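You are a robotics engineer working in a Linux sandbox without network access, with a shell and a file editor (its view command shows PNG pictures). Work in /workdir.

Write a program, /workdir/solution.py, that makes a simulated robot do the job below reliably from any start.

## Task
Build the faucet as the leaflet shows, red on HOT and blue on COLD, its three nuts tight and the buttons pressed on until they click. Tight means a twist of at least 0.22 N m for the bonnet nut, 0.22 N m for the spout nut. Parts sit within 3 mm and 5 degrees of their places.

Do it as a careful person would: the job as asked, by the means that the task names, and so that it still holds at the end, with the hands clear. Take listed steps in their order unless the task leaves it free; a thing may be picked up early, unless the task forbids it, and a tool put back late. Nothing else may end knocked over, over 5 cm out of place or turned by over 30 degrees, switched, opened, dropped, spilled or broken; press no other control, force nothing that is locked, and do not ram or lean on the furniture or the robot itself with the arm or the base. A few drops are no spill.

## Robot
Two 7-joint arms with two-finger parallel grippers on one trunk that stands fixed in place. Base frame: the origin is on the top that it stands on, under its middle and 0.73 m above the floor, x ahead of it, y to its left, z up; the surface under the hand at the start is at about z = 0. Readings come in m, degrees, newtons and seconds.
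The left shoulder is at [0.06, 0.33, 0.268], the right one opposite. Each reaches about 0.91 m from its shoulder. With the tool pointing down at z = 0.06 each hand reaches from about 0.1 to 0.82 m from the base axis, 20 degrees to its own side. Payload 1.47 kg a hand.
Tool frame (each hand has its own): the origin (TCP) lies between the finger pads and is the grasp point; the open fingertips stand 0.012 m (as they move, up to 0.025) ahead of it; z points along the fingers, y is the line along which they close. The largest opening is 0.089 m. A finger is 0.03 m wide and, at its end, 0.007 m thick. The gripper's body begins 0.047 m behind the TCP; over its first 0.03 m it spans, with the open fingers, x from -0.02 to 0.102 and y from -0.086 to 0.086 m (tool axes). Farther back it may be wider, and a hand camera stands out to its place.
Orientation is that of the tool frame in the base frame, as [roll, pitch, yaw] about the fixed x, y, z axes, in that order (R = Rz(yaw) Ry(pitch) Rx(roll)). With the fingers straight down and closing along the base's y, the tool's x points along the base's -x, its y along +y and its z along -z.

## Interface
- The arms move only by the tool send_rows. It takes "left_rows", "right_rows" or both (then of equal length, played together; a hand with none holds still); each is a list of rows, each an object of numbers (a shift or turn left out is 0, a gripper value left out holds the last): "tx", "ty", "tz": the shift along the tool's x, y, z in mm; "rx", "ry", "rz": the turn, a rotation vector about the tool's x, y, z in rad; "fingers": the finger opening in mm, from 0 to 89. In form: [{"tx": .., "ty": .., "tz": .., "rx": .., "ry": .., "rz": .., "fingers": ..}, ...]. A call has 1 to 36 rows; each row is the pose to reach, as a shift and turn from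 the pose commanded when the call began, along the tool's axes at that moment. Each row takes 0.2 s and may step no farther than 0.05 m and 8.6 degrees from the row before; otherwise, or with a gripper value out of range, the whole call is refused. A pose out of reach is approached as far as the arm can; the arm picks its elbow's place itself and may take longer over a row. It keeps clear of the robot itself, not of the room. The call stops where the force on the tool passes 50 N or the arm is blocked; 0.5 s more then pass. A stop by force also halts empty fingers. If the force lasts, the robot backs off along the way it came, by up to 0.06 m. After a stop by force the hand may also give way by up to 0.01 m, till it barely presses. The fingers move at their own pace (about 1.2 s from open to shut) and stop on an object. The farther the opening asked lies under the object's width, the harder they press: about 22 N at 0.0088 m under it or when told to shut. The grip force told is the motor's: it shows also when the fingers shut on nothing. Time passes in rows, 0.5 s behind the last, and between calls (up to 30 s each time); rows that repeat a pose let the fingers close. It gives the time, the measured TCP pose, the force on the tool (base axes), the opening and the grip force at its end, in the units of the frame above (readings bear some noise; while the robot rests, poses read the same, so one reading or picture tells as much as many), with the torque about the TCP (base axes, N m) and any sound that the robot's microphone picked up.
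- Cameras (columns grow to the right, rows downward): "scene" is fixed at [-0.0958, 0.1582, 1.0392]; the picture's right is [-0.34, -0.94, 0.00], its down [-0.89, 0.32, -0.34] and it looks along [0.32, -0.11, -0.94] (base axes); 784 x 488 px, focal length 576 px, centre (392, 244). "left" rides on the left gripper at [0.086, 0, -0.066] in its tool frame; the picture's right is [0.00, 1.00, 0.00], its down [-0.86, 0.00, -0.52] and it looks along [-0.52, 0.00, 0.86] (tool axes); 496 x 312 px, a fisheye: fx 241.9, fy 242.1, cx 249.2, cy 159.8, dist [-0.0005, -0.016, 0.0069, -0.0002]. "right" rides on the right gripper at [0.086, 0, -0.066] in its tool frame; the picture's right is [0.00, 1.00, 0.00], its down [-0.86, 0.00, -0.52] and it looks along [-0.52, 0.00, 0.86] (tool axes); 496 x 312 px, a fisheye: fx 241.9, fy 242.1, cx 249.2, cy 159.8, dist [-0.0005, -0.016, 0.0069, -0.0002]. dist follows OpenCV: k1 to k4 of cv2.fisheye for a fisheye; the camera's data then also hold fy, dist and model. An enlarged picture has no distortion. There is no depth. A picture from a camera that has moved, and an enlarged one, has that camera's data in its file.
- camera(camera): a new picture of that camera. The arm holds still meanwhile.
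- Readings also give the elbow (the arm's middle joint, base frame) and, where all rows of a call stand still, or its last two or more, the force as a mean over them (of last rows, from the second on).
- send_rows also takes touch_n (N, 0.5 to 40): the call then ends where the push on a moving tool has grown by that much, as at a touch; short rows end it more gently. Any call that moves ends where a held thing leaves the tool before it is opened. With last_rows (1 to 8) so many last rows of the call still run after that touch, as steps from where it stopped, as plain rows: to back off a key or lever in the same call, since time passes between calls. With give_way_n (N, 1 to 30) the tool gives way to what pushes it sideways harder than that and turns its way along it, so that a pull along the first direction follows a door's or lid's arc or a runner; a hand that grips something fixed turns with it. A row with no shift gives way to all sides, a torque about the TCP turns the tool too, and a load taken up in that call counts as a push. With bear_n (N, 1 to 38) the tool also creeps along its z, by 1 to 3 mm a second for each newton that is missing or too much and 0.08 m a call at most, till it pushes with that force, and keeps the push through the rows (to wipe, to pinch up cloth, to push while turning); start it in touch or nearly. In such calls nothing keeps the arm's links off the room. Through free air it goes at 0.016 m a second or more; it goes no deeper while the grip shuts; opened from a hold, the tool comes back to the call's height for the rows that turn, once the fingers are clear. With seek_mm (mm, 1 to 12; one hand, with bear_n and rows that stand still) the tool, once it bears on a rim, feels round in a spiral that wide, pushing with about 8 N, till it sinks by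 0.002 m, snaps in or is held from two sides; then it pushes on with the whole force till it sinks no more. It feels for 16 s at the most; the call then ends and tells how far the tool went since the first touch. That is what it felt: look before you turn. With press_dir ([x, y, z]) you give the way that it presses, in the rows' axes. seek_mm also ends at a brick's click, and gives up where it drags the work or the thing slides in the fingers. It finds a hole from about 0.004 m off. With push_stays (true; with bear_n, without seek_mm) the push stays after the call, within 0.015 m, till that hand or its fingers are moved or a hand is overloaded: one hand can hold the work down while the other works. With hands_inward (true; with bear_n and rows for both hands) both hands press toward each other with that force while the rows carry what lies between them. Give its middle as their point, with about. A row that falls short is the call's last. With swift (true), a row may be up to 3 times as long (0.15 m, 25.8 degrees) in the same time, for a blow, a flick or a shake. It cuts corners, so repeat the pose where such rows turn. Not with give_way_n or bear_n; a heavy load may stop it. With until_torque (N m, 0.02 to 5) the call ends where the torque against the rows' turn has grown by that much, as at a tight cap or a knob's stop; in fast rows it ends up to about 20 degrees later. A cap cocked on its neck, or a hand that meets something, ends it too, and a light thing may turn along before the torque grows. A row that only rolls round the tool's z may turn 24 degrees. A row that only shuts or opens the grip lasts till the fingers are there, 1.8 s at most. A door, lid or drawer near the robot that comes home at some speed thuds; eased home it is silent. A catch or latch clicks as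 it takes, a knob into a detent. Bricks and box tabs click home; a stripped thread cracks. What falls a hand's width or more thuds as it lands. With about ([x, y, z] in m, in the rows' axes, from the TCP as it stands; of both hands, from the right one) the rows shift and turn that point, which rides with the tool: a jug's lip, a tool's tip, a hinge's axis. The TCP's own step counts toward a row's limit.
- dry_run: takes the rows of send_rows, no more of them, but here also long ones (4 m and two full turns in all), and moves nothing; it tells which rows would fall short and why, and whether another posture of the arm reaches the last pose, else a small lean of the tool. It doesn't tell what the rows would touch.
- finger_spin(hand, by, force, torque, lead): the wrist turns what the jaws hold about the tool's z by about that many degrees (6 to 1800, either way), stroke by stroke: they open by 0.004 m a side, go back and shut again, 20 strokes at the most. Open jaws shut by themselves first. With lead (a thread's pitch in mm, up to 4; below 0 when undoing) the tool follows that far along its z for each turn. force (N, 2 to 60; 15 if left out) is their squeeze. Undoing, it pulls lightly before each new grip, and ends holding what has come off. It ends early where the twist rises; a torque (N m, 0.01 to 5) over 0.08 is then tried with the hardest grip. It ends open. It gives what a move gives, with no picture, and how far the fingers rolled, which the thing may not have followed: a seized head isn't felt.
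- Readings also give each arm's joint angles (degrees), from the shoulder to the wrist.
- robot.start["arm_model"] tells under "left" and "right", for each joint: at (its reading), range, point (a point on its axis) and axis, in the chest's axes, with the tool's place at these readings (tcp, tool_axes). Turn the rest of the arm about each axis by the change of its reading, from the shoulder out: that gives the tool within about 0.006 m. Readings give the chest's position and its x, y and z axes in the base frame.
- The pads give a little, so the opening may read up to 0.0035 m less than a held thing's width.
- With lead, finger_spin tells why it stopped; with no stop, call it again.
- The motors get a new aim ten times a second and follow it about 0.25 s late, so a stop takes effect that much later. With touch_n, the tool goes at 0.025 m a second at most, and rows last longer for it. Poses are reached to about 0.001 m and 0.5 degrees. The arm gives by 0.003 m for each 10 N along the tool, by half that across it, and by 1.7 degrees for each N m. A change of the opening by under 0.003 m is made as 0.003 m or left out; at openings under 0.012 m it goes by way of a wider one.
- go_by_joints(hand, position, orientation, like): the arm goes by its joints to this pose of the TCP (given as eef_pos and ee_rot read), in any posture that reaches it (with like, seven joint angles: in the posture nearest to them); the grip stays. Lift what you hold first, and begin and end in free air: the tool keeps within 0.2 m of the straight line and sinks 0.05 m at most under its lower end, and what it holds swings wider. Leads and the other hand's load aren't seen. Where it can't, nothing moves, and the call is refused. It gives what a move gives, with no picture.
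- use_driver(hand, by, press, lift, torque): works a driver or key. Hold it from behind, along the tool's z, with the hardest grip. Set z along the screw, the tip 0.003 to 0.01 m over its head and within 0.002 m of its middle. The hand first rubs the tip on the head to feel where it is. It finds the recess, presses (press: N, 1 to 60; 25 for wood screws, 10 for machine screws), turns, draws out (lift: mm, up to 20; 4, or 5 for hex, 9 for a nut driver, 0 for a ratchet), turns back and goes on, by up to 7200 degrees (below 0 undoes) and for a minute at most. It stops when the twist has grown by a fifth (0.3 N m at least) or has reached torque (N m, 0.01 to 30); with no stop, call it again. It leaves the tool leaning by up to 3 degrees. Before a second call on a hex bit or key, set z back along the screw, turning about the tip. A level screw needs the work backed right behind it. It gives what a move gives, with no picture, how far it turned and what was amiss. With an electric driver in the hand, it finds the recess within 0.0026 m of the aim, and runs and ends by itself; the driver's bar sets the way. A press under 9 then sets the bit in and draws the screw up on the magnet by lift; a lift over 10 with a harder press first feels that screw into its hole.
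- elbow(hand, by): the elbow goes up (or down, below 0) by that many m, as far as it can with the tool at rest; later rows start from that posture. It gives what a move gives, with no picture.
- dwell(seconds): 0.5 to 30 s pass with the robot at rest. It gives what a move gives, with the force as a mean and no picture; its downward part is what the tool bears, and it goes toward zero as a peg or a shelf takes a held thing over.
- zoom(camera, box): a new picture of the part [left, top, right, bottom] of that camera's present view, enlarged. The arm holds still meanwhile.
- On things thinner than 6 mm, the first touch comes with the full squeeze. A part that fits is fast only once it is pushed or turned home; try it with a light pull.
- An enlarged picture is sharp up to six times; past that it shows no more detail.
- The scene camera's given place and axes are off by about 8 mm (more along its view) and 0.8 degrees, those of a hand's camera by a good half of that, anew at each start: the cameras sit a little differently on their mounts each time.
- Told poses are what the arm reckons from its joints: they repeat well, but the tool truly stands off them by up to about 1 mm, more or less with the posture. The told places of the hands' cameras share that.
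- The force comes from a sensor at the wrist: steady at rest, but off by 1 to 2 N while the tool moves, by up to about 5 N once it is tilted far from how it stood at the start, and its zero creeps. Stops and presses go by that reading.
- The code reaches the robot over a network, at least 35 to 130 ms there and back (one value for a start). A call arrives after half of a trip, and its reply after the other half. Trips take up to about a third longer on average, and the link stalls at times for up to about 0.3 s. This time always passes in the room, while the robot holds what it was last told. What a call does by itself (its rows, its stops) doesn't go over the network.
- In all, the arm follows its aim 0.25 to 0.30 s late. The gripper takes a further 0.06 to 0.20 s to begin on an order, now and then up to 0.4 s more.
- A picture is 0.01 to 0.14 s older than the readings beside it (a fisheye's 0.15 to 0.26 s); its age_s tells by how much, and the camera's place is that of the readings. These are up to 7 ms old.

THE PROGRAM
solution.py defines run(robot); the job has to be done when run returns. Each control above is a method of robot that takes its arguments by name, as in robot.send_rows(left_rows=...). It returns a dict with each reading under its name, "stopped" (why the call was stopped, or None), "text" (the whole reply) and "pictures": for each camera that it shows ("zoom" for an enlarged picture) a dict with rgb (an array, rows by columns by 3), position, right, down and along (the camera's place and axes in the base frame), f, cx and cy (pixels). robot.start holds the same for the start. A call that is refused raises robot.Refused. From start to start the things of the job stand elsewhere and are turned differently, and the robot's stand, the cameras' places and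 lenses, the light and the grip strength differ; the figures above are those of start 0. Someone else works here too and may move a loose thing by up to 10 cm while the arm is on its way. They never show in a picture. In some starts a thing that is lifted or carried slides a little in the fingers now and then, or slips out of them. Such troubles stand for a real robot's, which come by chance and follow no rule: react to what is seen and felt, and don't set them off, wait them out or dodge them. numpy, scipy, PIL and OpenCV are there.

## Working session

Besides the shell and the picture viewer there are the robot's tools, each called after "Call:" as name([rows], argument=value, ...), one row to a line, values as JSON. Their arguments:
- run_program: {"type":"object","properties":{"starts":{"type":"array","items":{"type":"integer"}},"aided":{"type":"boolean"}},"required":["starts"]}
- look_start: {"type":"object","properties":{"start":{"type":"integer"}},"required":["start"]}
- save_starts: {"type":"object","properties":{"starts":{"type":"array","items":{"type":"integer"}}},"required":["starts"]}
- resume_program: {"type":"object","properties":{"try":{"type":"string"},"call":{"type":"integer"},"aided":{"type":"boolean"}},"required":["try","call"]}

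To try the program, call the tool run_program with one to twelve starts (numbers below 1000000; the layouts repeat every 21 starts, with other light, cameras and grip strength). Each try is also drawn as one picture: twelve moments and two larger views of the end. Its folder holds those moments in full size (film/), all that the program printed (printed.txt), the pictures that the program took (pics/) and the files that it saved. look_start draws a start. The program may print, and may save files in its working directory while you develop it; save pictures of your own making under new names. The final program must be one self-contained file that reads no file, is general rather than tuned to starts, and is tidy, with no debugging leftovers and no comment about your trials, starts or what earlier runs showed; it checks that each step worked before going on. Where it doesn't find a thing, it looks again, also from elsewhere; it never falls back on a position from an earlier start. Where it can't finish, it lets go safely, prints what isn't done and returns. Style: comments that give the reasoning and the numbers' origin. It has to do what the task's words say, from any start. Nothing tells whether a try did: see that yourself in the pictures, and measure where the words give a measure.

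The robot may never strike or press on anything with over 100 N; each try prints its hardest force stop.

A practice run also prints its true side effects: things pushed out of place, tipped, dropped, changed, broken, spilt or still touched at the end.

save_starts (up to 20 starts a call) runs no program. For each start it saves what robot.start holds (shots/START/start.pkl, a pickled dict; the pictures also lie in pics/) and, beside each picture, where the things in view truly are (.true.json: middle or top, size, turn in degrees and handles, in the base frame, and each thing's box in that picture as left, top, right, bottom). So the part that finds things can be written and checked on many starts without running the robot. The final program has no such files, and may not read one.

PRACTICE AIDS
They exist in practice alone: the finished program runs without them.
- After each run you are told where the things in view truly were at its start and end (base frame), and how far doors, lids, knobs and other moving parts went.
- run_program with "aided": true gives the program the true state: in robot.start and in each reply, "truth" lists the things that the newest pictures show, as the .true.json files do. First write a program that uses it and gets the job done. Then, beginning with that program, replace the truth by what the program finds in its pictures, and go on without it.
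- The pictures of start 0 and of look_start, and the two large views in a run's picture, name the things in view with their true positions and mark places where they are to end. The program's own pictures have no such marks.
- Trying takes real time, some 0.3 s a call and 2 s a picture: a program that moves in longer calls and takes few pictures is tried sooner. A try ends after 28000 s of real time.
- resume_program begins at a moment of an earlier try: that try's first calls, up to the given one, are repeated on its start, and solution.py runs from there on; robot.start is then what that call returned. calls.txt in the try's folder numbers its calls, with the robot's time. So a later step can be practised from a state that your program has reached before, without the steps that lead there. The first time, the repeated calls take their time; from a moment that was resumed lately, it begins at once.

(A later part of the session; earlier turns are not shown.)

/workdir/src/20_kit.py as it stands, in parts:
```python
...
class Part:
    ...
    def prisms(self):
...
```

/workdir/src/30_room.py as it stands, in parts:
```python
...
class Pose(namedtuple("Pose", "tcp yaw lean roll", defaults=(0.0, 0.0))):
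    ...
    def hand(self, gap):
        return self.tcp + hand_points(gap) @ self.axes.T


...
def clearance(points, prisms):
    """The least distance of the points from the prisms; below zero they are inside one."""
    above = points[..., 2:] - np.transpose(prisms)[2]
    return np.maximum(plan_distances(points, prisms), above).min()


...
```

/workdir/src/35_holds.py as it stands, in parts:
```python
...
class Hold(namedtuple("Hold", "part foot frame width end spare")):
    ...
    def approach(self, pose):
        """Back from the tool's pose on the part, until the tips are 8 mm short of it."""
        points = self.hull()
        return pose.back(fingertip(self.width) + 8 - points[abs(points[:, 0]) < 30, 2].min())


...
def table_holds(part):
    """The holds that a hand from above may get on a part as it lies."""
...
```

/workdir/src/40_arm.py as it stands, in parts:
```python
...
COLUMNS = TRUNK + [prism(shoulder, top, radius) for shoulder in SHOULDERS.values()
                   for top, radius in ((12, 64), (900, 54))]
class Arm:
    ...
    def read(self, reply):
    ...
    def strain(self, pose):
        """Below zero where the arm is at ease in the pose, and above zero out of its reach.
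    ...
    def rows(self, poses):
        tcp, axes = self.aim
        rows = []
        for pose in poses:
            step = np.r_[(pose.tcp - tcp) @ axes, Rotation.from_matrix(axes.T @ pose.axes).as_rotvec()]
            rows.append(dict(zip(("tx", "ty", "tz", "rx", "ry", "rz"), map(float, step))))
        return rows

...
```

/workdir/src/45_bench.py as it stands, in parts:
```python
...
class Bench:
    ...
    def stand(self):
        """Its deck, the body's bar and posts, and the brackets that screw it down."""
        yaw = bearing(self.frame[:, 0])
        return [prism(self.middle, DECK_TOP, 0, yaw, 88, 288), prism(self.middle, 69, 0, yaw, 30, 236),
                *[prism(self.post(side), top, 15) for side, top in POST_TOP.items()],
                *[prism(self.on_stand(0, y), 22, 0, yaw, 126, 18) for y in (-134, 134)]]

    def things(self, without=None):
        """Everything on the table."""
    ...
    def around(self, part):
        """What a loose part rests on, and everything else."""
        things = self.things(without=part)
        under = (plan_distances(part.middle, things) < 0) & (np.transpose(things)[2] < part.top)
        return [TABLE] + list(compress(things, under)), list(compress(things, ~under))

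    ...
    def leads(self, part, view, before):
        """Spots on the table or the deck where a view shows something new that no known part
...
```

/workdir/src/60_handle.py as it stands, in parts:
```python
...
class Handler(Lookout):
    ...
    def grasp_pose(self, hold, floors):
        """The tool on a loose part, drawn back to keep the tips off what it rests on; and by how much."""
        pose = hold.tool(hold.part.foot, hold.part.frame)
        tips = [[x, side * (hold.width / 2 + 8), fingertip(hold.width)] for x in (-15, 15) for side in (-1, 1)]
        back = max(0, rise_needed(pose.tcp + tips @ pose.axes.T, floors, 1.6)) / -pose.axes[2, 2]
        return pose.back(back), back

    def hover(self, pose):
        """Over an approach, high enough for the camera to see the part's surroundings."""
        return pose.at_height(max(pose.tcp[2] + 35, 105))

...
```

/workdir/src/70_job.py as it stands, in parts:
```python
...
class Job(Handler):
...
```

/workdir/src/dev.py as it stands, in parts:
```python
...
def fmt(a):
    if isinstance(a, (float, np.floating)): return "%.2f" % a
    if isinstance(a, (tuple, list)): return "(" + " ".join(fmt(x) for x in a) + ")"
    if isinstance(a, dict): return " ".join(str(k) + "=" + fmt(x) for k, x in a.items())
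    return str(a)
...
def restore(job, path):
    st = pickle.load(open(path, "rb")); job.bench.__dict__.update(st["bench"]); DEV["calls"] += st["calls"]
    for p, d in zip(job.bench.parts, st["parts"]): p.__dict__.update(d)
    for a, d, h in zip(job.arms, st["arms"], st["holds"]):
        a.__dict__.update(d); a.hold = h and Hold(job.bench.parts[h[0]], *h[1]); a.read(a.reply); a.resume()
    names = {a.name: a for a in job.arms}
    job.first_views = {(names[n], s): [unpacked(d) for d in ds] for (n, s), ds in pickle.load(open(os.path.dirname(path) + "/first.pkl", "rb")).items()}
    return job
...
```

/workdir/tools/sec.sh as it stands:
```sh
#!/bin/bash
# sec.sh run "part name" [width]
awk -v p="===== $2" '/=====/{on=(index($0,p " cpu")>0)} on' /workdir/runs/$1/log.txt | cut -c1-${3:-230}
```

```bash
cd /workdir; cat > tools/s.sh <<'EOF'
#!/bin/bash
# s.sh run "part name" [width]: a part's log, without the routine lines
/workdir/tools/sec.sh $1 "$2" 2000 | grep -v "=====\|] plan\|] gripped\|in hand\|] spin\|fingers rolled\|DROPPED\|slipped out" | sed 's/^\[\([0-9]*\) [0-9]*s\]/\1/; s/  */ /g; s/\. / /g; s/\.\]/]/g; s/\.00//g; s/\[ /[/g' | cut -c1-${3:-190}
EOF
chmod +x tools/s.sh; for p in plate diverter ring; do echo "--- $p"; tools/s.sh 036_start1 "$p"; done | head -90
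```

```text
--- plate
87 slide plate right ([226.7 15.1 42.1] 160 -22 0) [-43.5 11.6 0 ]
90 look plate 0.81 [223.1 19.3 -0.5] off [0.9 2.6 -0.5] yaw 103.88 103.66
94 slid 10 [-53.3 14.3 -4.9] [1 0.2 0.5]
100 look plate 0.60 [183.3 27.7 0 ] off [3.9 -3.4 0 ] yaw 101.04 103.88
104 look plate 0.67 [182.8 28 -0.2] off [-0.6 0.3 -0.2] yaw 103.65 101.04
110 FORCED plate 1 10 [182.7 28.1 56.1]
118 leads plate left (200 105) ((0.21 [151.1 227.3 0 ]) (0.67 [182.3 27.4 0 ]) (0.68 [182 26.3 0 ]))
126 ways ((0.98 2) (0.98 1) (0.68 178))
126 inspect plate [182 26.3 0 ] 0.91 -> 0.98 [183.2 30.1 5 ] tilt 1.23 (([184 28 7] 0 -76 0))
130 look plate 0.72 [183.4 26.7 -0.4] off [0.2 -3.4 -0.4] yaw 103.28 103.49
140 lowered plate [0.1 -0.4 63.6] force [-2 1.4 2.4] (-90 0.20 -0.10) TRUE shift [-1.5 -0.2 0.5] tilt 0
144 on post plate 0.36 [0.6 0.4 1.3] best (0.36 [309.2 -0.3 66.2]) yaw 89.80 (([310 1 70] 63 -90 0))
--- diverter
148 look diverter 0.53 [167.8 271.3 4.9] off [1.6 -0.2 -0.1] yaw 0 0
154 FORCED diverter 17 19 [309.7 -0.1 145 ]
160 on post diverter 0.03 [0.3 -0.3 -3.3] best (0.03 [310.1 -0.6 95.9]) yaw 0 (([295 59 83] 75 136 90))
166 leads diverter right (200 105) ((0 [263.3 -39.4 0 ]) (0.13 [281.2 71.5 0 ]) (0.03 [261.1 -87.4 0 ]) (0 [264.1 -8.7 0 ]) (0 [281.9 141.6 0 ]) (0.16 [271.4 108 70 ]) (0.01 [262.6 -114.9 0 
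172 leads diverter left (200 105) ((0 [158.5 270.2 0 ]) (0.19 [266.1 -65.6 0 ]) (0.01 [248.6 -108.8 0 ]) (0 [246.9 -18.5 0 ]) (0 [238.5 -55.4 0 ]) (0 [278 -16.4 0 ]))
178 leads diverter right (470 110) ((0 [352.5 118.6 70 ]) (0 [334.1 176.7 0 ]) (0 [352.9 -518.2 0 ]))
184 leads diverter left (470 110) ()
190 leads diverter right (335 230) ((0 [194.2 102.3 0 ]) (0 [248.2 -23.8 0 ]) (0.01 [248.2 109.6 0 ]) (0 [201 111.7 0 ]) (0 [325.7 101.4 0 ]) (0 [357 37.6 70 ]))
196 leads diverter left (335 230) ((0.20 [545.3 570 0 ]))
202 leads diverter right (470 330) ()
208 leads diverter left (470 330) ()
216 ways ((0.23 14) (0.24 14) (0 165))
216 inspect diverter [252.2 126.1 5 ] 0.56 -> 0.24 [256.5 126.2 14 ] tilt 13.73 (([295 59 83] 75 136 90))
220 ways ((0.15 61) (0.16 59) (0.13 120))
220 inspect diverter [252.2 126.1 5 ] 0.48 -> 0.16 [279.7 105 37.1] tilt 59.30 (([295 59 83] 75 136 90))
220 not at [252.2 126.1 5 ] (0.56)
221 dry left hand would fall short: row 23, 24, 25, 26 (row 23: the arm would meet the robot's body; short by 01 m and 48.0 degrees; another posture of the arm reaches the last pose) [25 -26
222 dry left hand would fall short: row 24, 25, 26, 27, 28, 29, 30 (row 24: the arm would meet the robot's body; short by 01 m and 39.0 degrees; another posture of the arm reaches the last p
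230 ways ((0.20 15) (0.15 16) (0.14 166))
230 inspect diverter [251.9 -128.2 5 ] 0.61 -> 0.20 [248.4 -133.1 16.4] tilt 15.02 (([295 59 83] 75 136 90))
230 not at [251.9 -128.2 5 ] (0.61)
238 ways ((0.15 135) (0.13 135) (0.12 45))
238 inspect diverter [360.6 -136.3 5 ] 0.56 -> 0.15 [360.7 -140.9 14.7] tilt 134.70 (([295 59 83] 75 136 90))
238 not at [360.6 -136.3 5 ] (0.56)
246 ways ((0.23 165) (0.27 165) (0.28 15))
246 inspect diverter [369.8 127.6 5 ] 0.59 -> 0.28 [392.2 97.1 25.4] tilt 14.79 (([295 59 83] 75 136 90))
250 ways ((0.10 15) (0.10 15) (0.08 165))
250 inspect diverter [369.8 127.6 5 ] 0.54 -> 0.10 [369 134.2 19.9] tilt 14.72 (([295 59 83] 75 136 90))
250 not at [369.8 127.6 5 ] (0.59)
251 dry right hand would fall short: row 14, 15 (row 14: the arm would meet the robot's body; short by 0.011 m and 0.0 degrees; another posture of the arm reaches the last pose) [-101.9 87.8
252 dry right hand would fall short: row 17, 18, 19, 20 (row 17: the arm would meet the robot's body; short by 0.014 m and 0.0 degrees; another posture of the arm reaches the last pose) [-10
253 dry right hand would fall short: row 23, 24, 25 (row 23: joint 1, 2 at its end (1 is at the shoulder); short by 0.03 m and 0.0 degrees; another posture of the arm reaches the last pose) 
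263 ways ((0.18 119) (0.19 120) (0.20 60))
263 inspect diverter [104.7 -362.9 0 ] 0.47 -> 0.20 [114.6 -321.3 14.9] tilt 59.99 (([295 59 83] 75 136 90))
267 ways ((0.10 59) (0.09 58) (0.08 121))
267 inspect diverter [104.7 -362.9 0 ] 0.44 -> 0.10 [115.9 -355.7 12.8] tilt 58.73 (([295 59 83] 75 136 90))
267 not at [104.7 -362.9 0 ] (0.47)
275 ways ((0.30 29) (0.29 29) (0.24 150))
275 inspect diverter [309.5 -110.1 77 ] 0.56 -> 0.30 [326.2 -117.8 92.2] tilt 29.48 (([295 59 83] 75 136 90))
279 ways ((0.23 61) (0.26 61) (0.25 120))
279 inspect diverter [309.5 -110.1 77 ] 0.45 -> 0.26 [302.5 -141.7 109.2] tilt 61.23 (([295 59 83] 75 136 90))
279 not at [309.5 -110.1 77 ] (0.56)
287 ways ((0.17 16) (0.16 15) (0.15 164))
287 inspect diverter [309.6 -50.1 77 ] 0.62 -> 0.17 [287.4 -89.6 96.5] tilt 15.86 (([295 59 83] 75 136 90))
291 ways ((0.22 105) (0.17 104) (0.21 75))
291 inspect diverter [309.6 -50.1 77 ] 0.30 -> 0.22 [302.8 -79.2 88.5] tilt 104.94 (([295 59 83] 75 136 90))
291 not at [309.6 -50.1 77 ] (0.62)
299 ways ((0.66 91) (0.67 91) (0.53 90))
299 inspect diverter [309.8 49.9 77 ] 0.50 -> 0.67 [295.7 58.7 83.6] tilt 91.44 (([295 59 83] 75 136 90))
305 look diverter 0.77 [306.9 71.1 83.7] off [-0.6 0.1 -0.3] yaw -43.77 -44.21
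310 dry right hand would fall short: row 19 (row 19: the arm would meet the other arm; short by 0.011 m and 0.0 degrees; no clear posture reaches the last pose from here; it does with the to
318 dry left hand would fall short: row 26, 27, 28, 29, 30, 31, 32, 33 (row 26: joint 2, 7 at its end (1 is at the shoulder); short by 01 m and 41.0 degrees; another posture of the arm reach
319 dry left hand would fall short: row 25, 26, 27, 28, 29, 30, 31, 32 (row 25: joint 2, 7 at its end (1 is at the shoulder); short by 01 m and 38.0 degrees; another posture of the arm reach
320 dry left hand would fall short: row 26, 27, 28, 29, 30, 31, 32, 33 (row 26: joint 2, 7 at its end (1 is at the shoulder); short by 02 m and 35.0 degrees; another posture of the arm reach
321 dry left hand would fall short: row 25, 26, 27, 28, 29, 30, 31 (row 25: joint 2, 7 at its end (1 is at the shoulder); short by 01 m and 32.0 degrees; another posture of the arm reaches t
322 dry left hand would fall short: row 24, 25, 26, 27, 28, 29, 30, 31 (row 24: joint 2, 7 at its end (1 is at the shoulder); short by 02 m and 28.0 degrees; another posture of the arm reach
323 dry left hand would fall short: row 25, 26, 27, 28, 29, 30, 31, 32 (row 25: joint 2, 7 at its end (1 is at the shoulder); short by 01 m and 38.0 degrees; another posture of the arm reach
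324 dry left hand would fall short: row 24, 25, 26 (row 24: joint 2, 7 at its end (1 is at the shoulder); short by 01 m and 16.0 degrees; another posture of the arm reaches the last pose) [8
324 unwind left [83.9 -14.9 -31.8 146.9 -11.1 46.4 -73.1]
326 unwound [45.3 -11.7 3.5 104.4 0.5 87.4 138.4]
327 meet diverter ([330 17.4 297.9] 90 -44.28 -0) ([330 -29 316.7] 0 0 44.28) 1 7
335 met diverter 0.82 off [2.1 0.6 1.6] 1.85 TRUE shift [2 1.6 0.4] tilt 134
338 felt 0.08 10.50 [0.3 0 0.3] [-0.8 -0.5 -0.3]
340 passed [0.3 -0.4 0.3] [-0.7 -0.4 -0.1]
353 meet diverter ([330 -24.9 280 ] 120 77.94 -45) ([330 33 280.1] -30 45 -77.94) 0 8
361 met diverter 0.63 off [-2.2 2.1 1.5] 1.22 TRUE shift [0.8 0.2 1.2] tilt 90
364 felt 0.59 8.50 [-0.8 -0.5 0 ] [0.3 0 0.5]
366 passed [-0.2 -0.8 -0.1] [0.3 0 0.4]
375 lowered diverter [-1.5 1.9 105.3] force [-2.7 2.7 8.6] (-75.19 -1.50 -0.50) TRUE shift [1.7 -1.1 -0.8] tilt 1
376 reply (the left tool went since the first touch: [007, 004, 001] stopped in row 2 (left hand): it sank and bears again, or is held from two sides)
376 sought diverter [-1.3 1.9 105.4] force [-1 0.1 1.9]
378 lowered diverter [-1 1.9 105.3] force [-3.2 3.6 7.8] (-75.19 -1.10 -1.10) TRUE shift [1.7 -0.4 -0.7] tilt 1
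379 reply (the left tool went since the first touch: [-024, 002, -002])
379 sought diverter [-1.7 0.5 105 ] force [17.2 -1.5 3.5]
381 lowered diverter [0 0.4 105.9] force [0.9 0.6 0.8] (-71.71 2.50 4.10) TRUE shift [0.8 -0.5 -1.1] tilt 4
386 on post diverter 0.55 [0.4 0 0.5] best (0.56 [310.2 -0.3 99.8]) yaw 18.38 (([310 0 116] 99 -101 0))
```

```bash
cd /workdir; cat > tools/s.sh <<'EOF'
#!/bin/bash
# s.sh run "part name" [width]: a part's log, without the routine lines
/workdir/tools/sec.sh $1 "$2" 2000 | grep -v "=====\|] plan\|] gripped\|in hand\|] spin\|fingers rolled\|DROPPED\|slipped out\|] ways\|] dry\|] not at\|] leads.*()$" | sed -E 's/^\[([0-9]*) [0-9]*s\]/\1/; s/  */ /g; s/\. / /g; s/\.\]/]/g; s/\.00([^0-9])/\1/g; s/\[ /[/g; s/([0-9]{2})\.[0-9]+/\1/g; s/ \]/]/g; s/\(0(\.0[0-9])? \[[^]]*\]\) ?//g' | sed "s/ $2//" | grep -v "leads.*()$" | cut -c1-${3:-170}
EOF
for p in "cold seal" "hot cartridge" ring "hot bonnet nut" "cold bonnet nut" spout; do echo "--- $p"; tools/s.sh 036_start1 "$p"; done | head -120
```

```text
--- cold seal
407 look 0.79 [86 -141 0.2] off [-0 1.3 0.2] yaw 0 0.00
413 FORCED 7 12 [239 -111 123]
419 unwind right [-50 20 -14 66 -174 -94 85]
421 unwound [59 -37 7.2 124 4.2 93 65]
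425 leads right (200 105) ((0.89 [126 -152 0]) )
435 inspect [126 -152 0] 0.90 -> 0.67 [126 -153 4.6] tilt 0.89 (([128 -153 7] 0 -68 0) ([311 102 80] 73 149 0))
438 short [3.3 -2.4 1] [48 -62 -53 99 -52 116 -43]
443 look 0.62 [127 -153 -0.2] off [1.4 0.1 -0.2] yaw 0.01 0.01
452 lowered [-0.2 -0.4 103] force [-0.4 -1.3 3.9] (50 -16 0.10) TRUE shift [0.3 -0.4 -0] tilt 2
456 bore 1 0 (([310 -103 80] 73 -92 0) ([311 102 80] 73 149 0))
--- hot cartridge
462 look 0.72 [155 222 5.1] off [1.5 1.5 0.1] yaw 0 0.00
468 FORCED 8 12 [266 132 129]
474 leads left (200 105) ((0.48 [190 121 0]) (0.50 [178 121 0]) (0.44 [197 123 0]) (0.49 [177 120 0]) (0.27 [200 117 0]) (0.36 [180 117 0]) (0.35 [177 118 0]) (0.40 [178 
484 inspect [178 121 0] 0.51 -> 0.45 [196 124 10] tilt 88 (([196 126 14] -8 -90 81))
491 look 0.49 [166 122 9.6] off [1.8 -0.1 0.1] yaw 95 92
511 unwind left [144 -74 -80 155 -65 92 -55]
513 unwound [46 -12 2.7 104 0.7 87 136]
514 meet ([328 17 297] 87 -44 -6.63) ([325 -38 324] 2.44 6.63 44) 0 8
522 met 0.40 off [1.7 -1.4 3.3] 0.46 TRUE shift [2.3 2.6 -2.4] tilt 38
525 felt 0.32 22 [0.4 0.1 1.5] [-0.6 -0.5 -0.5]
527 passed [0 -2.4 0.5] [-0.2 -0.6 -0.4]
536 lowered [-0.6 0.3 86] force [0.5 -0.6 1.6] (45 0.20 0.10) TRUE shift [0.3 0.2 -0.5] tilt 0
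541 on post 0.72 [-0.1 0.4 -0.1] best (0.72 [310 102 87]) yaw 30 (([310 102 119] 87 -177 0))
--- ring
563 short [-0.9 -1.1 4.3] [25 -37 -59 103 -31 96 -61]
568 look 0.93 [426 -290 0.4] off [1.1 -0.1 0.4] yaw 0 0.00
574 FORCED 15 17 [310 -0.1 153]
580 on post 0.02 [-0.3 0.4 -0.7] best yaw 0 (([409 -139 4] 0 101 0))
584 leads right (200 105) ((0.32 [396 -120 0]) (0.11 [264 103 0]) (0.96 [406 -138 0]) (0.72 [364 -133 70]) (0.53 [391 -138 0]) (0.23 [406 -123 0]) (0.38 [412 -154 0]) )
592 inspect [406 -138 0] 0.98 -> 0.95 [409 -139 3.8] tilt 0.91 (([409 -139 4] 0 101 0))
596 look 0.96 [409 -138 0.4] off [-0.1 0.6 0.4] yaw 0 0.00
602 reply (heard: thud stopped in row 11 (right hand): the held thing left the tool)
607 leads right (470 110) ((0.97 [475 -22 0]) (0.20 [455 -38 0]) (0.36 [476 -7.2 0]) (0.38 [463 -41 0]))
615 inspect [475 -22 0] 0.98 -> 0.91 [477 -21 4.3] tilt 0.66 (([477 -21 4] 0 25 180))
615 PRINT Trouble with the: no hand can get there
615 PRINT Trouble with the: no hand can get there
616 FAILED (([477 -21 4] 0 25 180))
--- hot bonnet nut
626 look 0.80 [262 210 0.1] off [1 0.5 0.1] yaw 0 0.00
632 FORCED 11 23 [305 161 157]
638 leads left (335 230) ((0.72 [281 304 0]) (0.74 [282 304 0]) (0.40 [275 308 0]) (0.31 [302 302 0]) (0.23 [280 341 0]) )
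647 inspect [282 304 0] 0.83 -> 0.56 [283 305 16] tilt 151 (([282 306 16] -4 -88 151) ([260 277 9] 0 -86 0))
652 look 0.45 [285 309 23] off [-1 1 0.1] yaw -47 -49
665 meet ([328 23 283] -115 70 40) ([324 -18 289] 25 40 70) 0 8
673 met 0.57 off [0.7 -0.1 0.7] 0.46 TRUE shift [0.5 -0.9 -0.9] tilt 81
676 felt 0.71 10 [0.3 0.1 0.6] [-0.8 -0.7 -1.2]
678 passed [0.1 0.1 1.1] [-0.7 -0.5 -0.3]
687 lowered [-0.6 -0.4 106] force [-1.5 -1.1 0.7] (69 -0.40 0.10) TRUE shift [0.7 0.1 -0.5] tilt 0
696 on post 0.56 [0.2 -0.1 0.2] best (0.56 [310 101 101]) yaw 144 (([310 102 109] 101 171 0) ([260 277 9] 0 -86 0))
--- cold bonnet nut
706 look 0.81 [261 276 0.1] off [0 2.6 0.1] yaw 0 0.00
712 FORCED 13 20 [358 39 160]
718 leads left (470 110) ((0.90 [416 8 0]) (0.37 [407 9.9 0]) (0.39 [417 22 0]) (0.27 [415 -2.6 0]) (0.28 [432 12 0]))
726 inspect [416 8 0] 0.86 -> 0.84 [415 9.6 7.8] tilt 0.88 (([310 102 109] 101 171 0) ([417 10 9] 0 -98 0))
730 look 0.83 [415 10 -0.1] off [0.1 1 -0.1] yaw 0 0.00
739 lowered [-0.2 -0.2 107] force [-0.8 -0.3 0] (-135 -0 -0.10) TRUE shift [-0.7 -0 1] tilt 0
747 on post 0.57 [0.2 -0.2 -1.4] best (0.57 [309 -102 99]) yaw 14 (([310 102 109] 101 171 0) ([310 -102 109] 101 -106 0))
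--- spout
751 look 0.71 [460 410 14] off [-0.2 2.6 -0.2] yaw 179 -176
757 FORCED 6 23 [481 293 65]
763 leads left (470 330) ((0.27 [492 419 0]) (0.31 [426 363 0]) (0.65 [428 302 0]) (0.58 [421 304 0]) (0.70 [427 305 0]) )
771 inspect [427 305 0] 0.70 -> 0.81 [427 302 38] tilt 8.99 (([427 306 25] -40 -68 14))
775 look 0.72 [509 337 3.4] off [-0.2 0.5 -0.1] yaw -156 -154
784 lowered [-7.8 -1.4 89] force [0.6 0.6 0.5] (1.70 2.90 -0.10) TRUE shift [-0.2 -0.9 5.8] tilt 26
785 on post 0.49 [0.9 -0.3 1.9] best (0.50 [309 0.2 90]) yaw -178 (([217 -3 121] 38 -89 26))
791 pressed -15 [-0.5 -0.3 0.1]
795 on post 0.22 [-0.3 -0.1 5.3] best (0.23 [310 -0.1 89]) yaw -178 (([237 56 56] -17 73 147))
795 PRINT Trouble with the: it is not on its post
798 on post 0.23 [-0.1 0 5.5] best (0.23 [310 -0.3 89]) yaw -178 (([237 56 56] -17 73 147))
810 leads left (200 105) ((0.54 [189 50 0]))
818 inspect [189 50 0] 0.53 -> 0.55 [280 -30 30] tilt 90 (([237 56 56] -17 73 147))
818 PRINT Trouble with the: no hand can get there
818 PRINT Trouble with the: no hand can get there
819 FAILED (([237 56 56] -17 73 147))
```

```bash
cd /workdir; for p in "cold shroud" "cold handle" "hot button"; do echo "--- $p"; tools/s.sh 036_start1 "$p" | head -24; done;  for p in plate "hot cartridge" "cold cartridge" ring ; do echo "--- 2 $p"; tools/s.sh 036_start2 "$p" | head -28; done
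```

```text
--- cold shroud
843 look 0.72 [195 -310 0] off [0.8 0.1 0] yaw 0 0.00
849 FORCED 9 18 [332 -225 81]
855 leads right (335 230) ((0.24 [207 40 0]) (0.84 [304 -187 0]) (0.60 [232 39 0]) (0.55 [231 57 0]) (0.25 [203 40 0]) (0.31 [261 139 0]) (0.29 [208 108 0]) (0.81 [300 -1
863 inspect [303 -185 0] 0.76 -> 0.82 [305 -187 24] tilt 179 (([310 102 102] 77 -45 0) ([305 -187 25] 0 157 180))
870 look 0.85 [304 -187 49] off [-1.4 0.6 -0.4] yaw -0 -0.00
882 PRINT Trouble with the: no hand can get there
886 set down [299 -325 66] [-0.3 -0.2 0.4]
892 look 0.76 [298 -324 49] off [-1.1 1.3 -0.6] yaw -0.20 -0.20
904 PRINT Trouble with the: no hand can get there
908 set down [300 -325 50] [-0.2 -0.3 0.1]
914 look 0.76 [298 -324 49] off [-1.7 0.7 -0.5] yaw -60 -60
926 PRINT Trouble with the: no hand can get there
927 FAILED (([310 102 102] 77 -45 0) ([300 -326 54] 29 98 180))
--- cold handle
954 look 0.64 [389 96 -0.2] off [0 1.3 -0.2] yaw 85 81
960 FORCED 1 16 [388 96 56]
966 leads left (470 110) ((0.12 [463 405 0]) (0.12 [465 404 0]) (0.10 [462 404 0]) (0.11 [394 411 0]))
970 leads left (335 230) ((0.16 [474 400 0]) (0.12 [201 26 0]) (0.14 [227 22 0]) (0.14 [227 22 0]) (0.34 [392 92 0]))
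978 inspect [392 92 0] 0.56 -> 0.71 [391 92 7.1] tilt 1.33 (([392 93 8] 0 -90 0) ([310 102 135] 127 180 0))
979 slide left ([387 89 44] 220 22 0) [25 0 0]
982 look 0.68 [391 93 -0.3] off [0.5 0.9 -0.3] yaw -0.41 0.05
986 slid 0 [25 0.3 -1.1] [-1.8 0.4 4]
992 look 0.66 [414 93 -0.2] off [-2 -0.8 -0.2] yaw 0.02 -0.41
1001 lowered [-0.1 -0.1 126] force [-0.2 -0.3 -0.9] (-135 0.10 0.20) TRUE shift [0.2 0.5 -0.3] tilt 0
1005 on post 0.06 [-0.4 0.2 0.2] best yaw 0.20 (([309 -102 126] 118 -91 0) ([310 102 135] 127 180 0))
1005 PRINT Trouble with the: it is not on its post
1008 on post 0.08 [-0.2 0.4 -0.2] best yaw -0.02 (([309 -102 126] 118 -91 0) ([310 102 135] 127 180 0))
1014 leads right (200 105) ((0.31 [167 63 0]) (0.19 [218 52 0]) (0.28 [167 64 0]) (0.22 [217 53 0]) (0.22 [218 53 0]) (0.13 [279 104 0]) (0.24 [218 52 0]) (0.29 [167 64 0
1022 inspect [167 63 0] 0.29 -> 0 [170 68 2.3] tilt 22 (([309 -102 126] 118 -91 0) ([310 102 135] 127 180 0))
1026 leads right (335 230) ((0.19 [200 55 0]) (0.17 [202 55 0]) (0.17 [200 73 0]) (0.19 [228 95 0]) (0.20 [258 103 0]) (0.13 [192 48 0]) (0.23 [259 33 70]) (0.22 [253 109
1036 leads left (200 105) ((0.12 [156 90 0]) (0.34 [153 221 0]) (0.28 [153 221 0]) (0.31 [153 220 0]) (0.13 [156 90 0]) (0.18 [203 61 0]) (0.23 [156 78 0]) (0.22 [164 54 
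1062 leads left (335 230) ((0.13 [477 400 0]) (0.12 [448 401 0]) (0.12 [456 407 0]) (0.10 [287 428 0]) (0.12 [196 45 0]) (0.12 [226 22 0]) (0.11 [202 26 0]) )
1066 leads left (470 330) ((0.16 [467 406 0]) (0.10 [453 408 0]) (0.20 [468 405 0]) (0.20 [469 404 0]) )
1074 inspect [330 -230 0] 0.40 -> 0 [332 -241 -2.1] tilt 2.71 (([309 -102 126] 118 -91 0) ([310 102 135] 127 180 0))
1086 inspect [259 33 70] 0.29 -> 0.14 [272 36 85] tilt 19 (([309 -102 126] 118 -91 0) ([310 102 135] 127 180 0))
1094 inspect [156 78 0] 0.27 -> 0.10 [165 54 15] tilt 20 (([309 -102 126] 118 -91 0) ([310 102 135] 127 180 0))
1094 PRINT Trouble with the: it is nowhere to be seen
1097 on post 0.04 [0.5 -1 -4] best (0.13 [311 -102 136]) yaw -0.62 (([309 -102 126] 118 -91 0) ([310 102 135] 127 180 0))
--- hot button
1186 look 0.85 [335 -240 0] off [0.8 0.3 0] yaw 0 0.00
1192 FORCED 7 16 [366 -95 135]
1198 leads right (470 110) ((0.89 [366 -98 0]) (0.90 [366 -98 0]) )
1207 short [-0.1 -44 -1] [175 -82 -91 83 -62 93 -100]
1207 PRINT Trouble with the: the arm fell short of its goal
1209 unwind left [175 -82 -91 83 -62 93 -100]
1211 unwound [-57 -12 -2.4 105 -0.6 87 -89]
1217 leads right (470 110) ((0.86 [368 -99 0]) (0.88 [368 -99 0]))
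1225 inspect [368 -99 0] 0.93 -> 0.91 [367 -98 5.5] tilt 0.41 (([367 -98 6] 0 -70 0))
1225 PRINT Trouble with the: no hand can get there
1225 PRINT Trouble with the: no hand can get there
1226 FAILED (([367 -98 6] 0 -70 0))
--- 2 plate
89 slide left ([251 -89 42] 340 22 0) [-43 11 0]
92 look 0.57 [248 -87 0.1] off [1.8 0.3 0.1] yaw 61 60
96 slid 10 [-53 13 -4.8] [0.9 -0.1 0.3]
104 look 0.68 [211 -71 -0.1] off [7.1 5.1 -0.1] yaw 61 61
108 look 0.66 [210 -72 0] off [-0.7 -0.8 0] yaw 61 61
114 FORCED 6 11 [281 -53 145]
120 leads right (200 105) ((0.57 [236 -26 0]) (0.64 [235 -29 0]) )
128 inspect [235 -29 0] 0.65 -> 0.83 [236 -28 7.6] tilt 178 (([236 -27 7] 0 -106 180))
132 look 0.69 [236 -28 14] off [-0.1 -0.7 0.7] yaw 73 74
145 meet ([330 -21 280] 75 86 23) ([330 20 280] -75 86 -23) 0 7
153 met 0.63 off [0.3 2.4 1.1] 0.28 TRUE shift [1.4 -1 0.7] tilt 90
156 felt 0.47 5.50 [-0.2 -0.2 0.5] [-1.4 0.9 -1.5]
158 passed [1.8 5 0.7] [-1.4 1 0.7]
168 lowered [0.3 0 62] force [-0.8 1.5 0.5] (-90 -0.10 -0.20) TRUE shift [-0.1 -1.5 -2.7] tilt 0
172 on post 0.48 [-0 -0.4 -1.9] best (0.48 [359 -51 61]) yaw -90 (([361 -51 70] 63 90 0))
--- 2 hot cartridge
232 look 0.80 [200 152 5.3] off [0.5 0.6 0.3] yaw 0 0.00
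238 FORCED 6 12 [291 93 97]
244 leads left (200 105) ((0.50 [269 114 0]) (0.50 [272 114 0]) (0.47 [269 118 0]) (0.48 [269 114 0]) (0.49 [272 114 0]) (0.51 [269 114 0]) (0.40 [265 118 0]))
257 inspect [269 114 0] 0.48 -> 0.42 [266 123 10] tilt 88 (([266 126 14] -9 -129 81))
257 set aside cold bonnet nut
263 look cold bonnet nut 0.79 [306 138 0.3] off [2 2.1 0.3] yaw 0 0.00
271 set down cold bonnet nut [199 49 0.3] [-0.3 -0.3 0.5]
277 look 0.48 [286 101 9.5] off [-2.4 0.4 0] yaw -138 -134
281 reply (stopped in row 5 (left hand): the held thing left the tool)
290 inspect [286 101 0] 0.57 -> 0 [279 123 14] tilt 149 (([273 137 14] -8 30 81))
294 leads left (200 105) ((0.52 [274 129 0]) (0.55 [278 124 0]) (0.48 [274 128 0]) (0.40 [279 123 0]) (0.43 [275 123 0]) )
302 inspect [278 124 0] 0.54 -> 0.49 [272 136 12] tilt 87 (([273 137 14] -8 30 81))
303 slide left ([269 133 53] 40 -22 0) [17 17 0]
306 look 0.49 [296 114 11] off [1.2 0.3 -0.1] yaw -131 -134
310 slid 10 [25 24 -5.1] [-0.1 -0.1 -0.3]
316 look 0 [316 148 11] off [1.9 16 0] yaw -129 -131
316 PRINT Trouble with the: it is not where it was seen
324 inspect [290 153 0] 0.59 -> 0.56 [272 136 12] tilt 85 (([272 136 14] -8 28 81))
325 slide left ([268 133 53] 40 -22 0) [17 17 0]
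328 look 0.57 [295 113 10] off [0.7 0.1 -0.1] yaw -132 -135
332 slid 10 [24 24 -5.1] [0.1 -0.3 -0.4]
338 look 0.18 [304 116 10] off [-7.9 -14 -0] yaw -126 -132
338 PRINT Trouble with the: it is not where it was seen
339 FAILED (([275 139 14] -9 34 81))
--- 2 cold cartridge
343 look 0.74 [225 249 5.3] off [0.7 0.3 0.3] yaw 0 0.00
349 FORCED 18 21 [363 -123 145]
355 on post 0 [-1.3 -1.1 -2.4] best yaw 0 (([365 -123 109] 77 -142 0))
369 leads right (200 105) ((0.32 [415 -129 0]) (0.35 [372 -124 70]))
377 inspect [372 -124 70] 0.65 -> 0.89 [365 -124 109] tilt 0.17 (([365 -123 109] 77 -142 0))
381 look 0.74 [366 -124 77] off [0.4 -0.1 -0] yaw -0 -0.00
390 lowered [0.2 0.1 88] force [-0.8 -0.4 3] (44 -0.10 0.10) TRUE shift [-0.2 -1 1] tilt 0
395 on post 0.76 [0.1 -0.2 0.3] best (0.76 [360 -152 87]) yaw 14 (([360 -152 119] 87 -127 0))
--- 2 ring
399 look 0.93 [457 -365 0.3] off [0.6 0.6 0.3] yaw 0 0.00
405 FORCED 4 17 [456 -262 42]
411 leads right (470 330) ((0.98 [455 -274 0]) (0.22 [435 -263 0]) (0.30 [443 -295 0]) (0.32 [453 -294 0]) )
419 inspect [455 -274 0] 0.98 -> 0.93 [456 -274 4] tilt 0.42 (([456 -273 4] 0 -64 0))
423 look 0.87 [456 -274 0.6] off [0.5 -0.3 0.6] yaw 0 0.00
433 lowered [-0.1 0.1 77] force [0 -0.6 2.6] (44 0 -0) TRUE shift [0.1 -0.8 0.2] tilt 0
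437 on post 0.52 [-0.4 -0 -0.2] best (0.52 [360 -50 76]) yaw 29 (([360 -50 81] 77 -29 0))
```

```bash
cd /workdir; cat > tools/why.py <<'EOF'
exec(open('/workdir/tools/off.py').read())
def log(*a): _print(*[fmt(x) for x in a])
class Fake:
    start=pickle.load(open('/workdir/shots/0/start.pkl','rb'))
def job_of(run,n): return restore(Job(Fake()),'/workdir/runs/%s/state_%d.pkl'%(run,n))
def part_of(job,name): return [p for p in job.bench.parts if p.name==name][0]
def label(job,t):
    b=job.bench
    for n,L in [('stand',b.stand()),('leaflet',b.leaflet),('holder',b.holders),('column',COLUMNS)]+[(p.name,p.prisms()) for p in b.parts if p.foot is not None]:
        for i,q in enumerate(L):
            if np.allclose(q,t): return '%s%d'%(n,i)
def why(job,p,n=4):
    b=job.bench; floors,things=b.around(p); things=things+COLUMNS; log(p.name,p.foot,'axis',p.axis,'stand',b.middle,'floors',[label(job,f) for f in floors[1:]]); rows=[]; cnt=[0,0,0]
    for hold in table_holds(p):
        pose,back=job.grasp_pose(hold,floors); near=hold.approach(pose); hv=job.hover(near)
        pts=np.vstack([q.hand(hold.width+12) for q in (pose,near)])
        st=min(max(a.strain(pose),a.strain(hv)) for a in job.arms); cnt[0]+=1; cnt[1]+=st<=0; cnt[2]+=back<=hold.spare
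        c=[clearance(pts,things),clearance(pts,floors)]
        if st<=0 and back<=hold.spare: rows.append((min(c[0],c[1]+1.5),fmt(pose),'end %d back %.1f/%.1f'%(hold.end,back,hold.spare),fmt(c),label(job,things[np.argmin([clearance(pts,[t]) for t in things])])))
    _print('  holds/reach/depth',cnt)
    for r in sorted(rows,key=lambda r:-r[0])[:n]: _print('  ',*r[1:])
if __name__=='__main__' and len(sys.argv)>3:
    for k in range(1,len(sys.argv),3):
        job=job_of(sys.argv[k],int(sys.argv[k+1])); why(job,part_of(job,sys.argv[k+2]))
EOF
for p in "036_start2|spout nut" "036_start2|cold button" "036_start3|diverter" "036_start3|hot seal" "036_start3|cold cartridge" "036_start3|cold bonnet nut"; do echo "--- $p"; tools/s.sh "${p%|*}" "${p#*|}" | head -16; done; python3 tools/why.py 036_start1 615 ring 036_start1 1225 "hot button"
```

```text
--- 036_start2|spout nut
638 look 0.73 [489 -250 0.2] off [0.1 0.4 0.2] yaw 0 0.00
644 FORCED 2 13 [480 -224 79]
650 leads right (470 110) ((0.91 [525 -170 0]) (0.44 [521 -157 0]) (0.60 [526 -176 0]) (0.56 [520 -175 0]) (0.30 [508 -168 0]) (0.14 [383 -111 0]) (0.23 [385 -140 0]) (0.
658 inspect [525 -170 0] 0.86 -> 0.78 [524 -169 11] tilt 179 ()
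658 PRINT Trouble with the: no hand can get there
658 PRINT Trouble with the: no hand can get there
658 PRINT Trouble with the: no hand can get there
659 FAILED ()
--- 036_start2|cold button
680 look 0.93 [413 -254 -0] off [0.4 0.1 -0] yaw 0 0.00
686 FORCED 10 13 [368 -164 171]
692 on post 0 [0.2 0.3 -1.2] best yaw 0 (([-59 -179 9] -3 10 90))
718 leads left (200 105) ((0.11 [340 -174 0]) )
740 inspect [358 -101 77] 0.42 -> 0.28 [325 -132 60] tilt 89 (([-59 -179 9] -3 10 90))
780 PRINT Trouble with the: it is nowhere to be seen
783 on post 0 [-0.8 -0.2 3.6] best yaw 0 (([-59 -179 9] -3 10 90))
809 leads left (200 105) ((0.14 [340 -174 0]) )
831 inspect [358 -101 77] 0.42 -> 0.16 [329 -139 88] tilt 32 (([-59 -179 9] -3 10 90))
880 PRINT Trouble with the: it is nowhere to be seen
883 on post 0 [0.8 -0 -1] best yaw 0 (([-59 -179 9] -3 10 90))
909 leads left (200 105) ((0.17 [314 -129 70]) (0.14 [341 -174 0]) )
931 inspect [358 -101 77] 0.26 -> 0.21 [329 -139 88] tilt 31 (([-59 -179 9] -3 10 90))
947 inspect [314 -129 70] 0.45 -> 0.32 [326 -138 58] tilt 102 (([-59 -179 9] -3 10 90))
979 PRINT Trouble with the: it is nowhere to be seen
980 FAILED (([-59 -179 9] -3 10 90))
--- 036_start3|diverter
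170 look 0.65 [206 220 5] off [1.4 0.9 0] yaw 0 0.00
176 FORCED 7 16 [299 112 83]
182 leads left (200 105) ((0.65 [303 110 0]) (0.39 [45 269 0]) (0.40 [311 109 0]) (0.68 [303 110 0]) (0.67 [287 110 0]))
190 inspect [303 110 0] 0.57 -> 0.65 [305 111 5.7] tilt 88 (([305 112 6] -1 -82 90))
191 slide left ([304 111 41] 20 34 0) [-67 -18 0]
194 look 0.67 [289 109 5.4] off [0.6 -0.2 0] yaw 97 97
195 reply (stops so far: 1, the hardest at 50 N stopped in row 4 (left hand): the force on the tool passed its limit at 50 N (the readings are from after the stop))
195 short [-4.9 7.6 -29] [38 -10 18 160 -60 35 129]
195 PRINT Trouble with the: stopped in row 4 (left hand): the force on the tool passed its limit at 50 N (the readings are from after the stop); the commanded pose is now
196 slide left ([305 111 41] 20 34 0) [-67 -18 0]
198 reply (stops so far: 1, the hardest at 50 N)
199 look 0.66 [289 108 5.4] off [-0.1 -0.3 -0] yaw 97 97
200 reply (stops so far: 2, the hardest at 50 N stopped in row 4 (left hand): the force on the tool passed its limit at 50 N (the readings are from after the stop))
200 short [-0.4 6 -27] [38 -10 19 160 -59 35 128]
200 PRINT Trouble with the: stopped in row 4 (left hand): the force on the tool passed its limit at 50 N (the readings are from after the stop); the commanded pose is now
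201 slide left ([305 110 41] 20 34 0) [-67 -18 0]
--- 036_start3|hot seal
209 reply (stops so far: 3, the hardest at 54 N)
209 short [-0.2 3.5 -5.9] [75 5 8.3 135 0.1 31 -6.4]
210 reply (stops so far: 3, the hardest at 54 N)
211 look 0.81 [107 -133 0] off [-0.1 2 0] yaw 0 0.00
212 reply (stops so far: 3, the hardest at 54 N)
213 reply (stops so far: 3, the hardest at 54 N)
214 reply (stops so far: 3, the hardest at 54 N)
215 reply (stops so far: 3, the hardest at 54 N)
217 FORCED 10 17 [295 -49 135]
218 reply (stops so far: 3, the hardest at 54 N)
221 reply (stops so far: 3, the hardest at 54 N)
223 reply (stops so far: 3, the hardest at 54 N)
225 leads right (200 105) ((0.86 [309 -17 0]) )
228 reply (stops so far: 3, the hardest at 54 N)
230 reply (stops so far: 3, the hardest at 54 N)
232 reply (stops so far: 3, the hardest at 54 N)
--- 036_start3|cold cartridge
275 reply (stops so far: 3, the hardest at 54 N)
276 look 0.79 [220 268 4.9] off [0.2 0.8 -0.1] yaw 0 0.00
277 reply (stops so far: 3, the hardest at 54 N)
278 reply (stops so far: 3, the hardest at 54 N)
279 reply (stops so far: 3, the hardest at 54 N)
280 reply (stops so far: 3, the hardest at 54 N)
282 FORCED 5 24 [294 229 70]
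283 reply (stops so far: 3, the hardest at 54 N)
286 reply (stops so far: 3, the hardest at 54 N)
288 leads left (335 230) ((0.47 [252 206 0]) (0.44 [252 205 0]) (0.35 [250 211 0]) (0.56 [247 193 0]) (0.54 [246 192 0]) (0.54 [247 193 0]) (0.37 [236 188 0]) (0.57 [250 
291 reply (stops so far: 3, the hardest at 54 N)
293 reply (stops so far: 3, the hardest at 54 N)
295 reply (stops so far: 3, the hardest at 54 N)
297 reply (stops so far: 3, the hardest at 54 N)
298 inspect [250 207 0] 0.51 -> 0.41 [240 183 17] tilt 88 (([240 183 14] -4 -13 81))
299 slide right ([238 187 58] 120 22 0) [12 -21 0]
--- 036_start3|cold bonnet nut
500 reply (stops so far: 3, the hardest at 54 N)
501 look 0.81 [311 159 -0] off [-0.9 1.5 -0] yaw 0 0.00
502 reply (stops so far: 3, the hardest at 54 N)
503 reply (stops so far: 3, the hardest at 54 N)
504 reply (stops so far: 3, the hardest at 54 N)
505 reply (stops so far: 3, the hardest at 54 N)
507 FORCED 8 18 [356 51 171]
508 reply (stops so far: 3, the hardest at 54 N)
511 reply (stops so far: 3, the hardest at 54 N)
513 reply (stops so far: 3, the hardest at 54 N)
515 leads left (470 110) ((0.34 [342 85 0]) (0.20 [361 89 70]) (0.20 [327 85 0]))
518 reply (stops so far: 3, the hardest at 54 N)
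520 reply (stops so far: 3, the hardest at 54 N)
522 reply (stops so far: 3, the hardest at 54 N)
523 inspect [342 85 0] 0.55 -> 0.22 [332 79 27] tilt 151 (([267 282 9] 0 129 180) ([360 52 109] 101 -86 0))
524 reply (stops so far: 3, the hardest at 54 N)
ring [477.2 -21.4   0. ] axis [0. 0. 1.] stand [309.7  -0.1   0. ] floors ()
  holds/reach/depth [264, np.int64(264), np.int64(120)]
   ([477.2 -21.4  25.5] -180.00 0.00 0.00) end 0 back 0.1/3.0 (-2.88 3.19) leaflet0
   ([477.2 -21.4  25.5] -165.00 0.00 0.00) end 0 back 0.1/3.0 (-4.80 3.19) leaflet0
   ([477.7 -21.4  27.3] -180.00 -8.00 0.00) end 0 back 0.9/2.3 (-5.69 3.18) leaflet0
   ([476.7 -21.6  27.3] -165.00 8.00 -0.00) end 0 back 0.9/2.3 (-6.53 3.18) leaflet3
hot button [367.5 -98.7   0. ] axis [0. 0. 1.] stand [309.7  -0.1   0. ] floors ()
  holds/reach/depth [264, np.int64(258), np.int64(264)]
   ([377.4 -98.7  30.5] -180.00 40.00 -0.00) end 0 back 0.0/2.3 (-3.57 1.93) stand0
   ([368.  -98.7  29. ] -180.00 -8.00 0.00) end 0 back 0.0/4.8 (-4.06 2.45) stand0
   ([367.  -98.7  29. ] 0.00 -8.00 0.00) end 0 back 0.0/4.8 (-4.91 2.45) stand0
   ([367.5 -98.7  28. ] -180.00 0.00 0.00) end 0 back 0.0/5.5 (-5.13 3.28) cold bonnet nut0
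```

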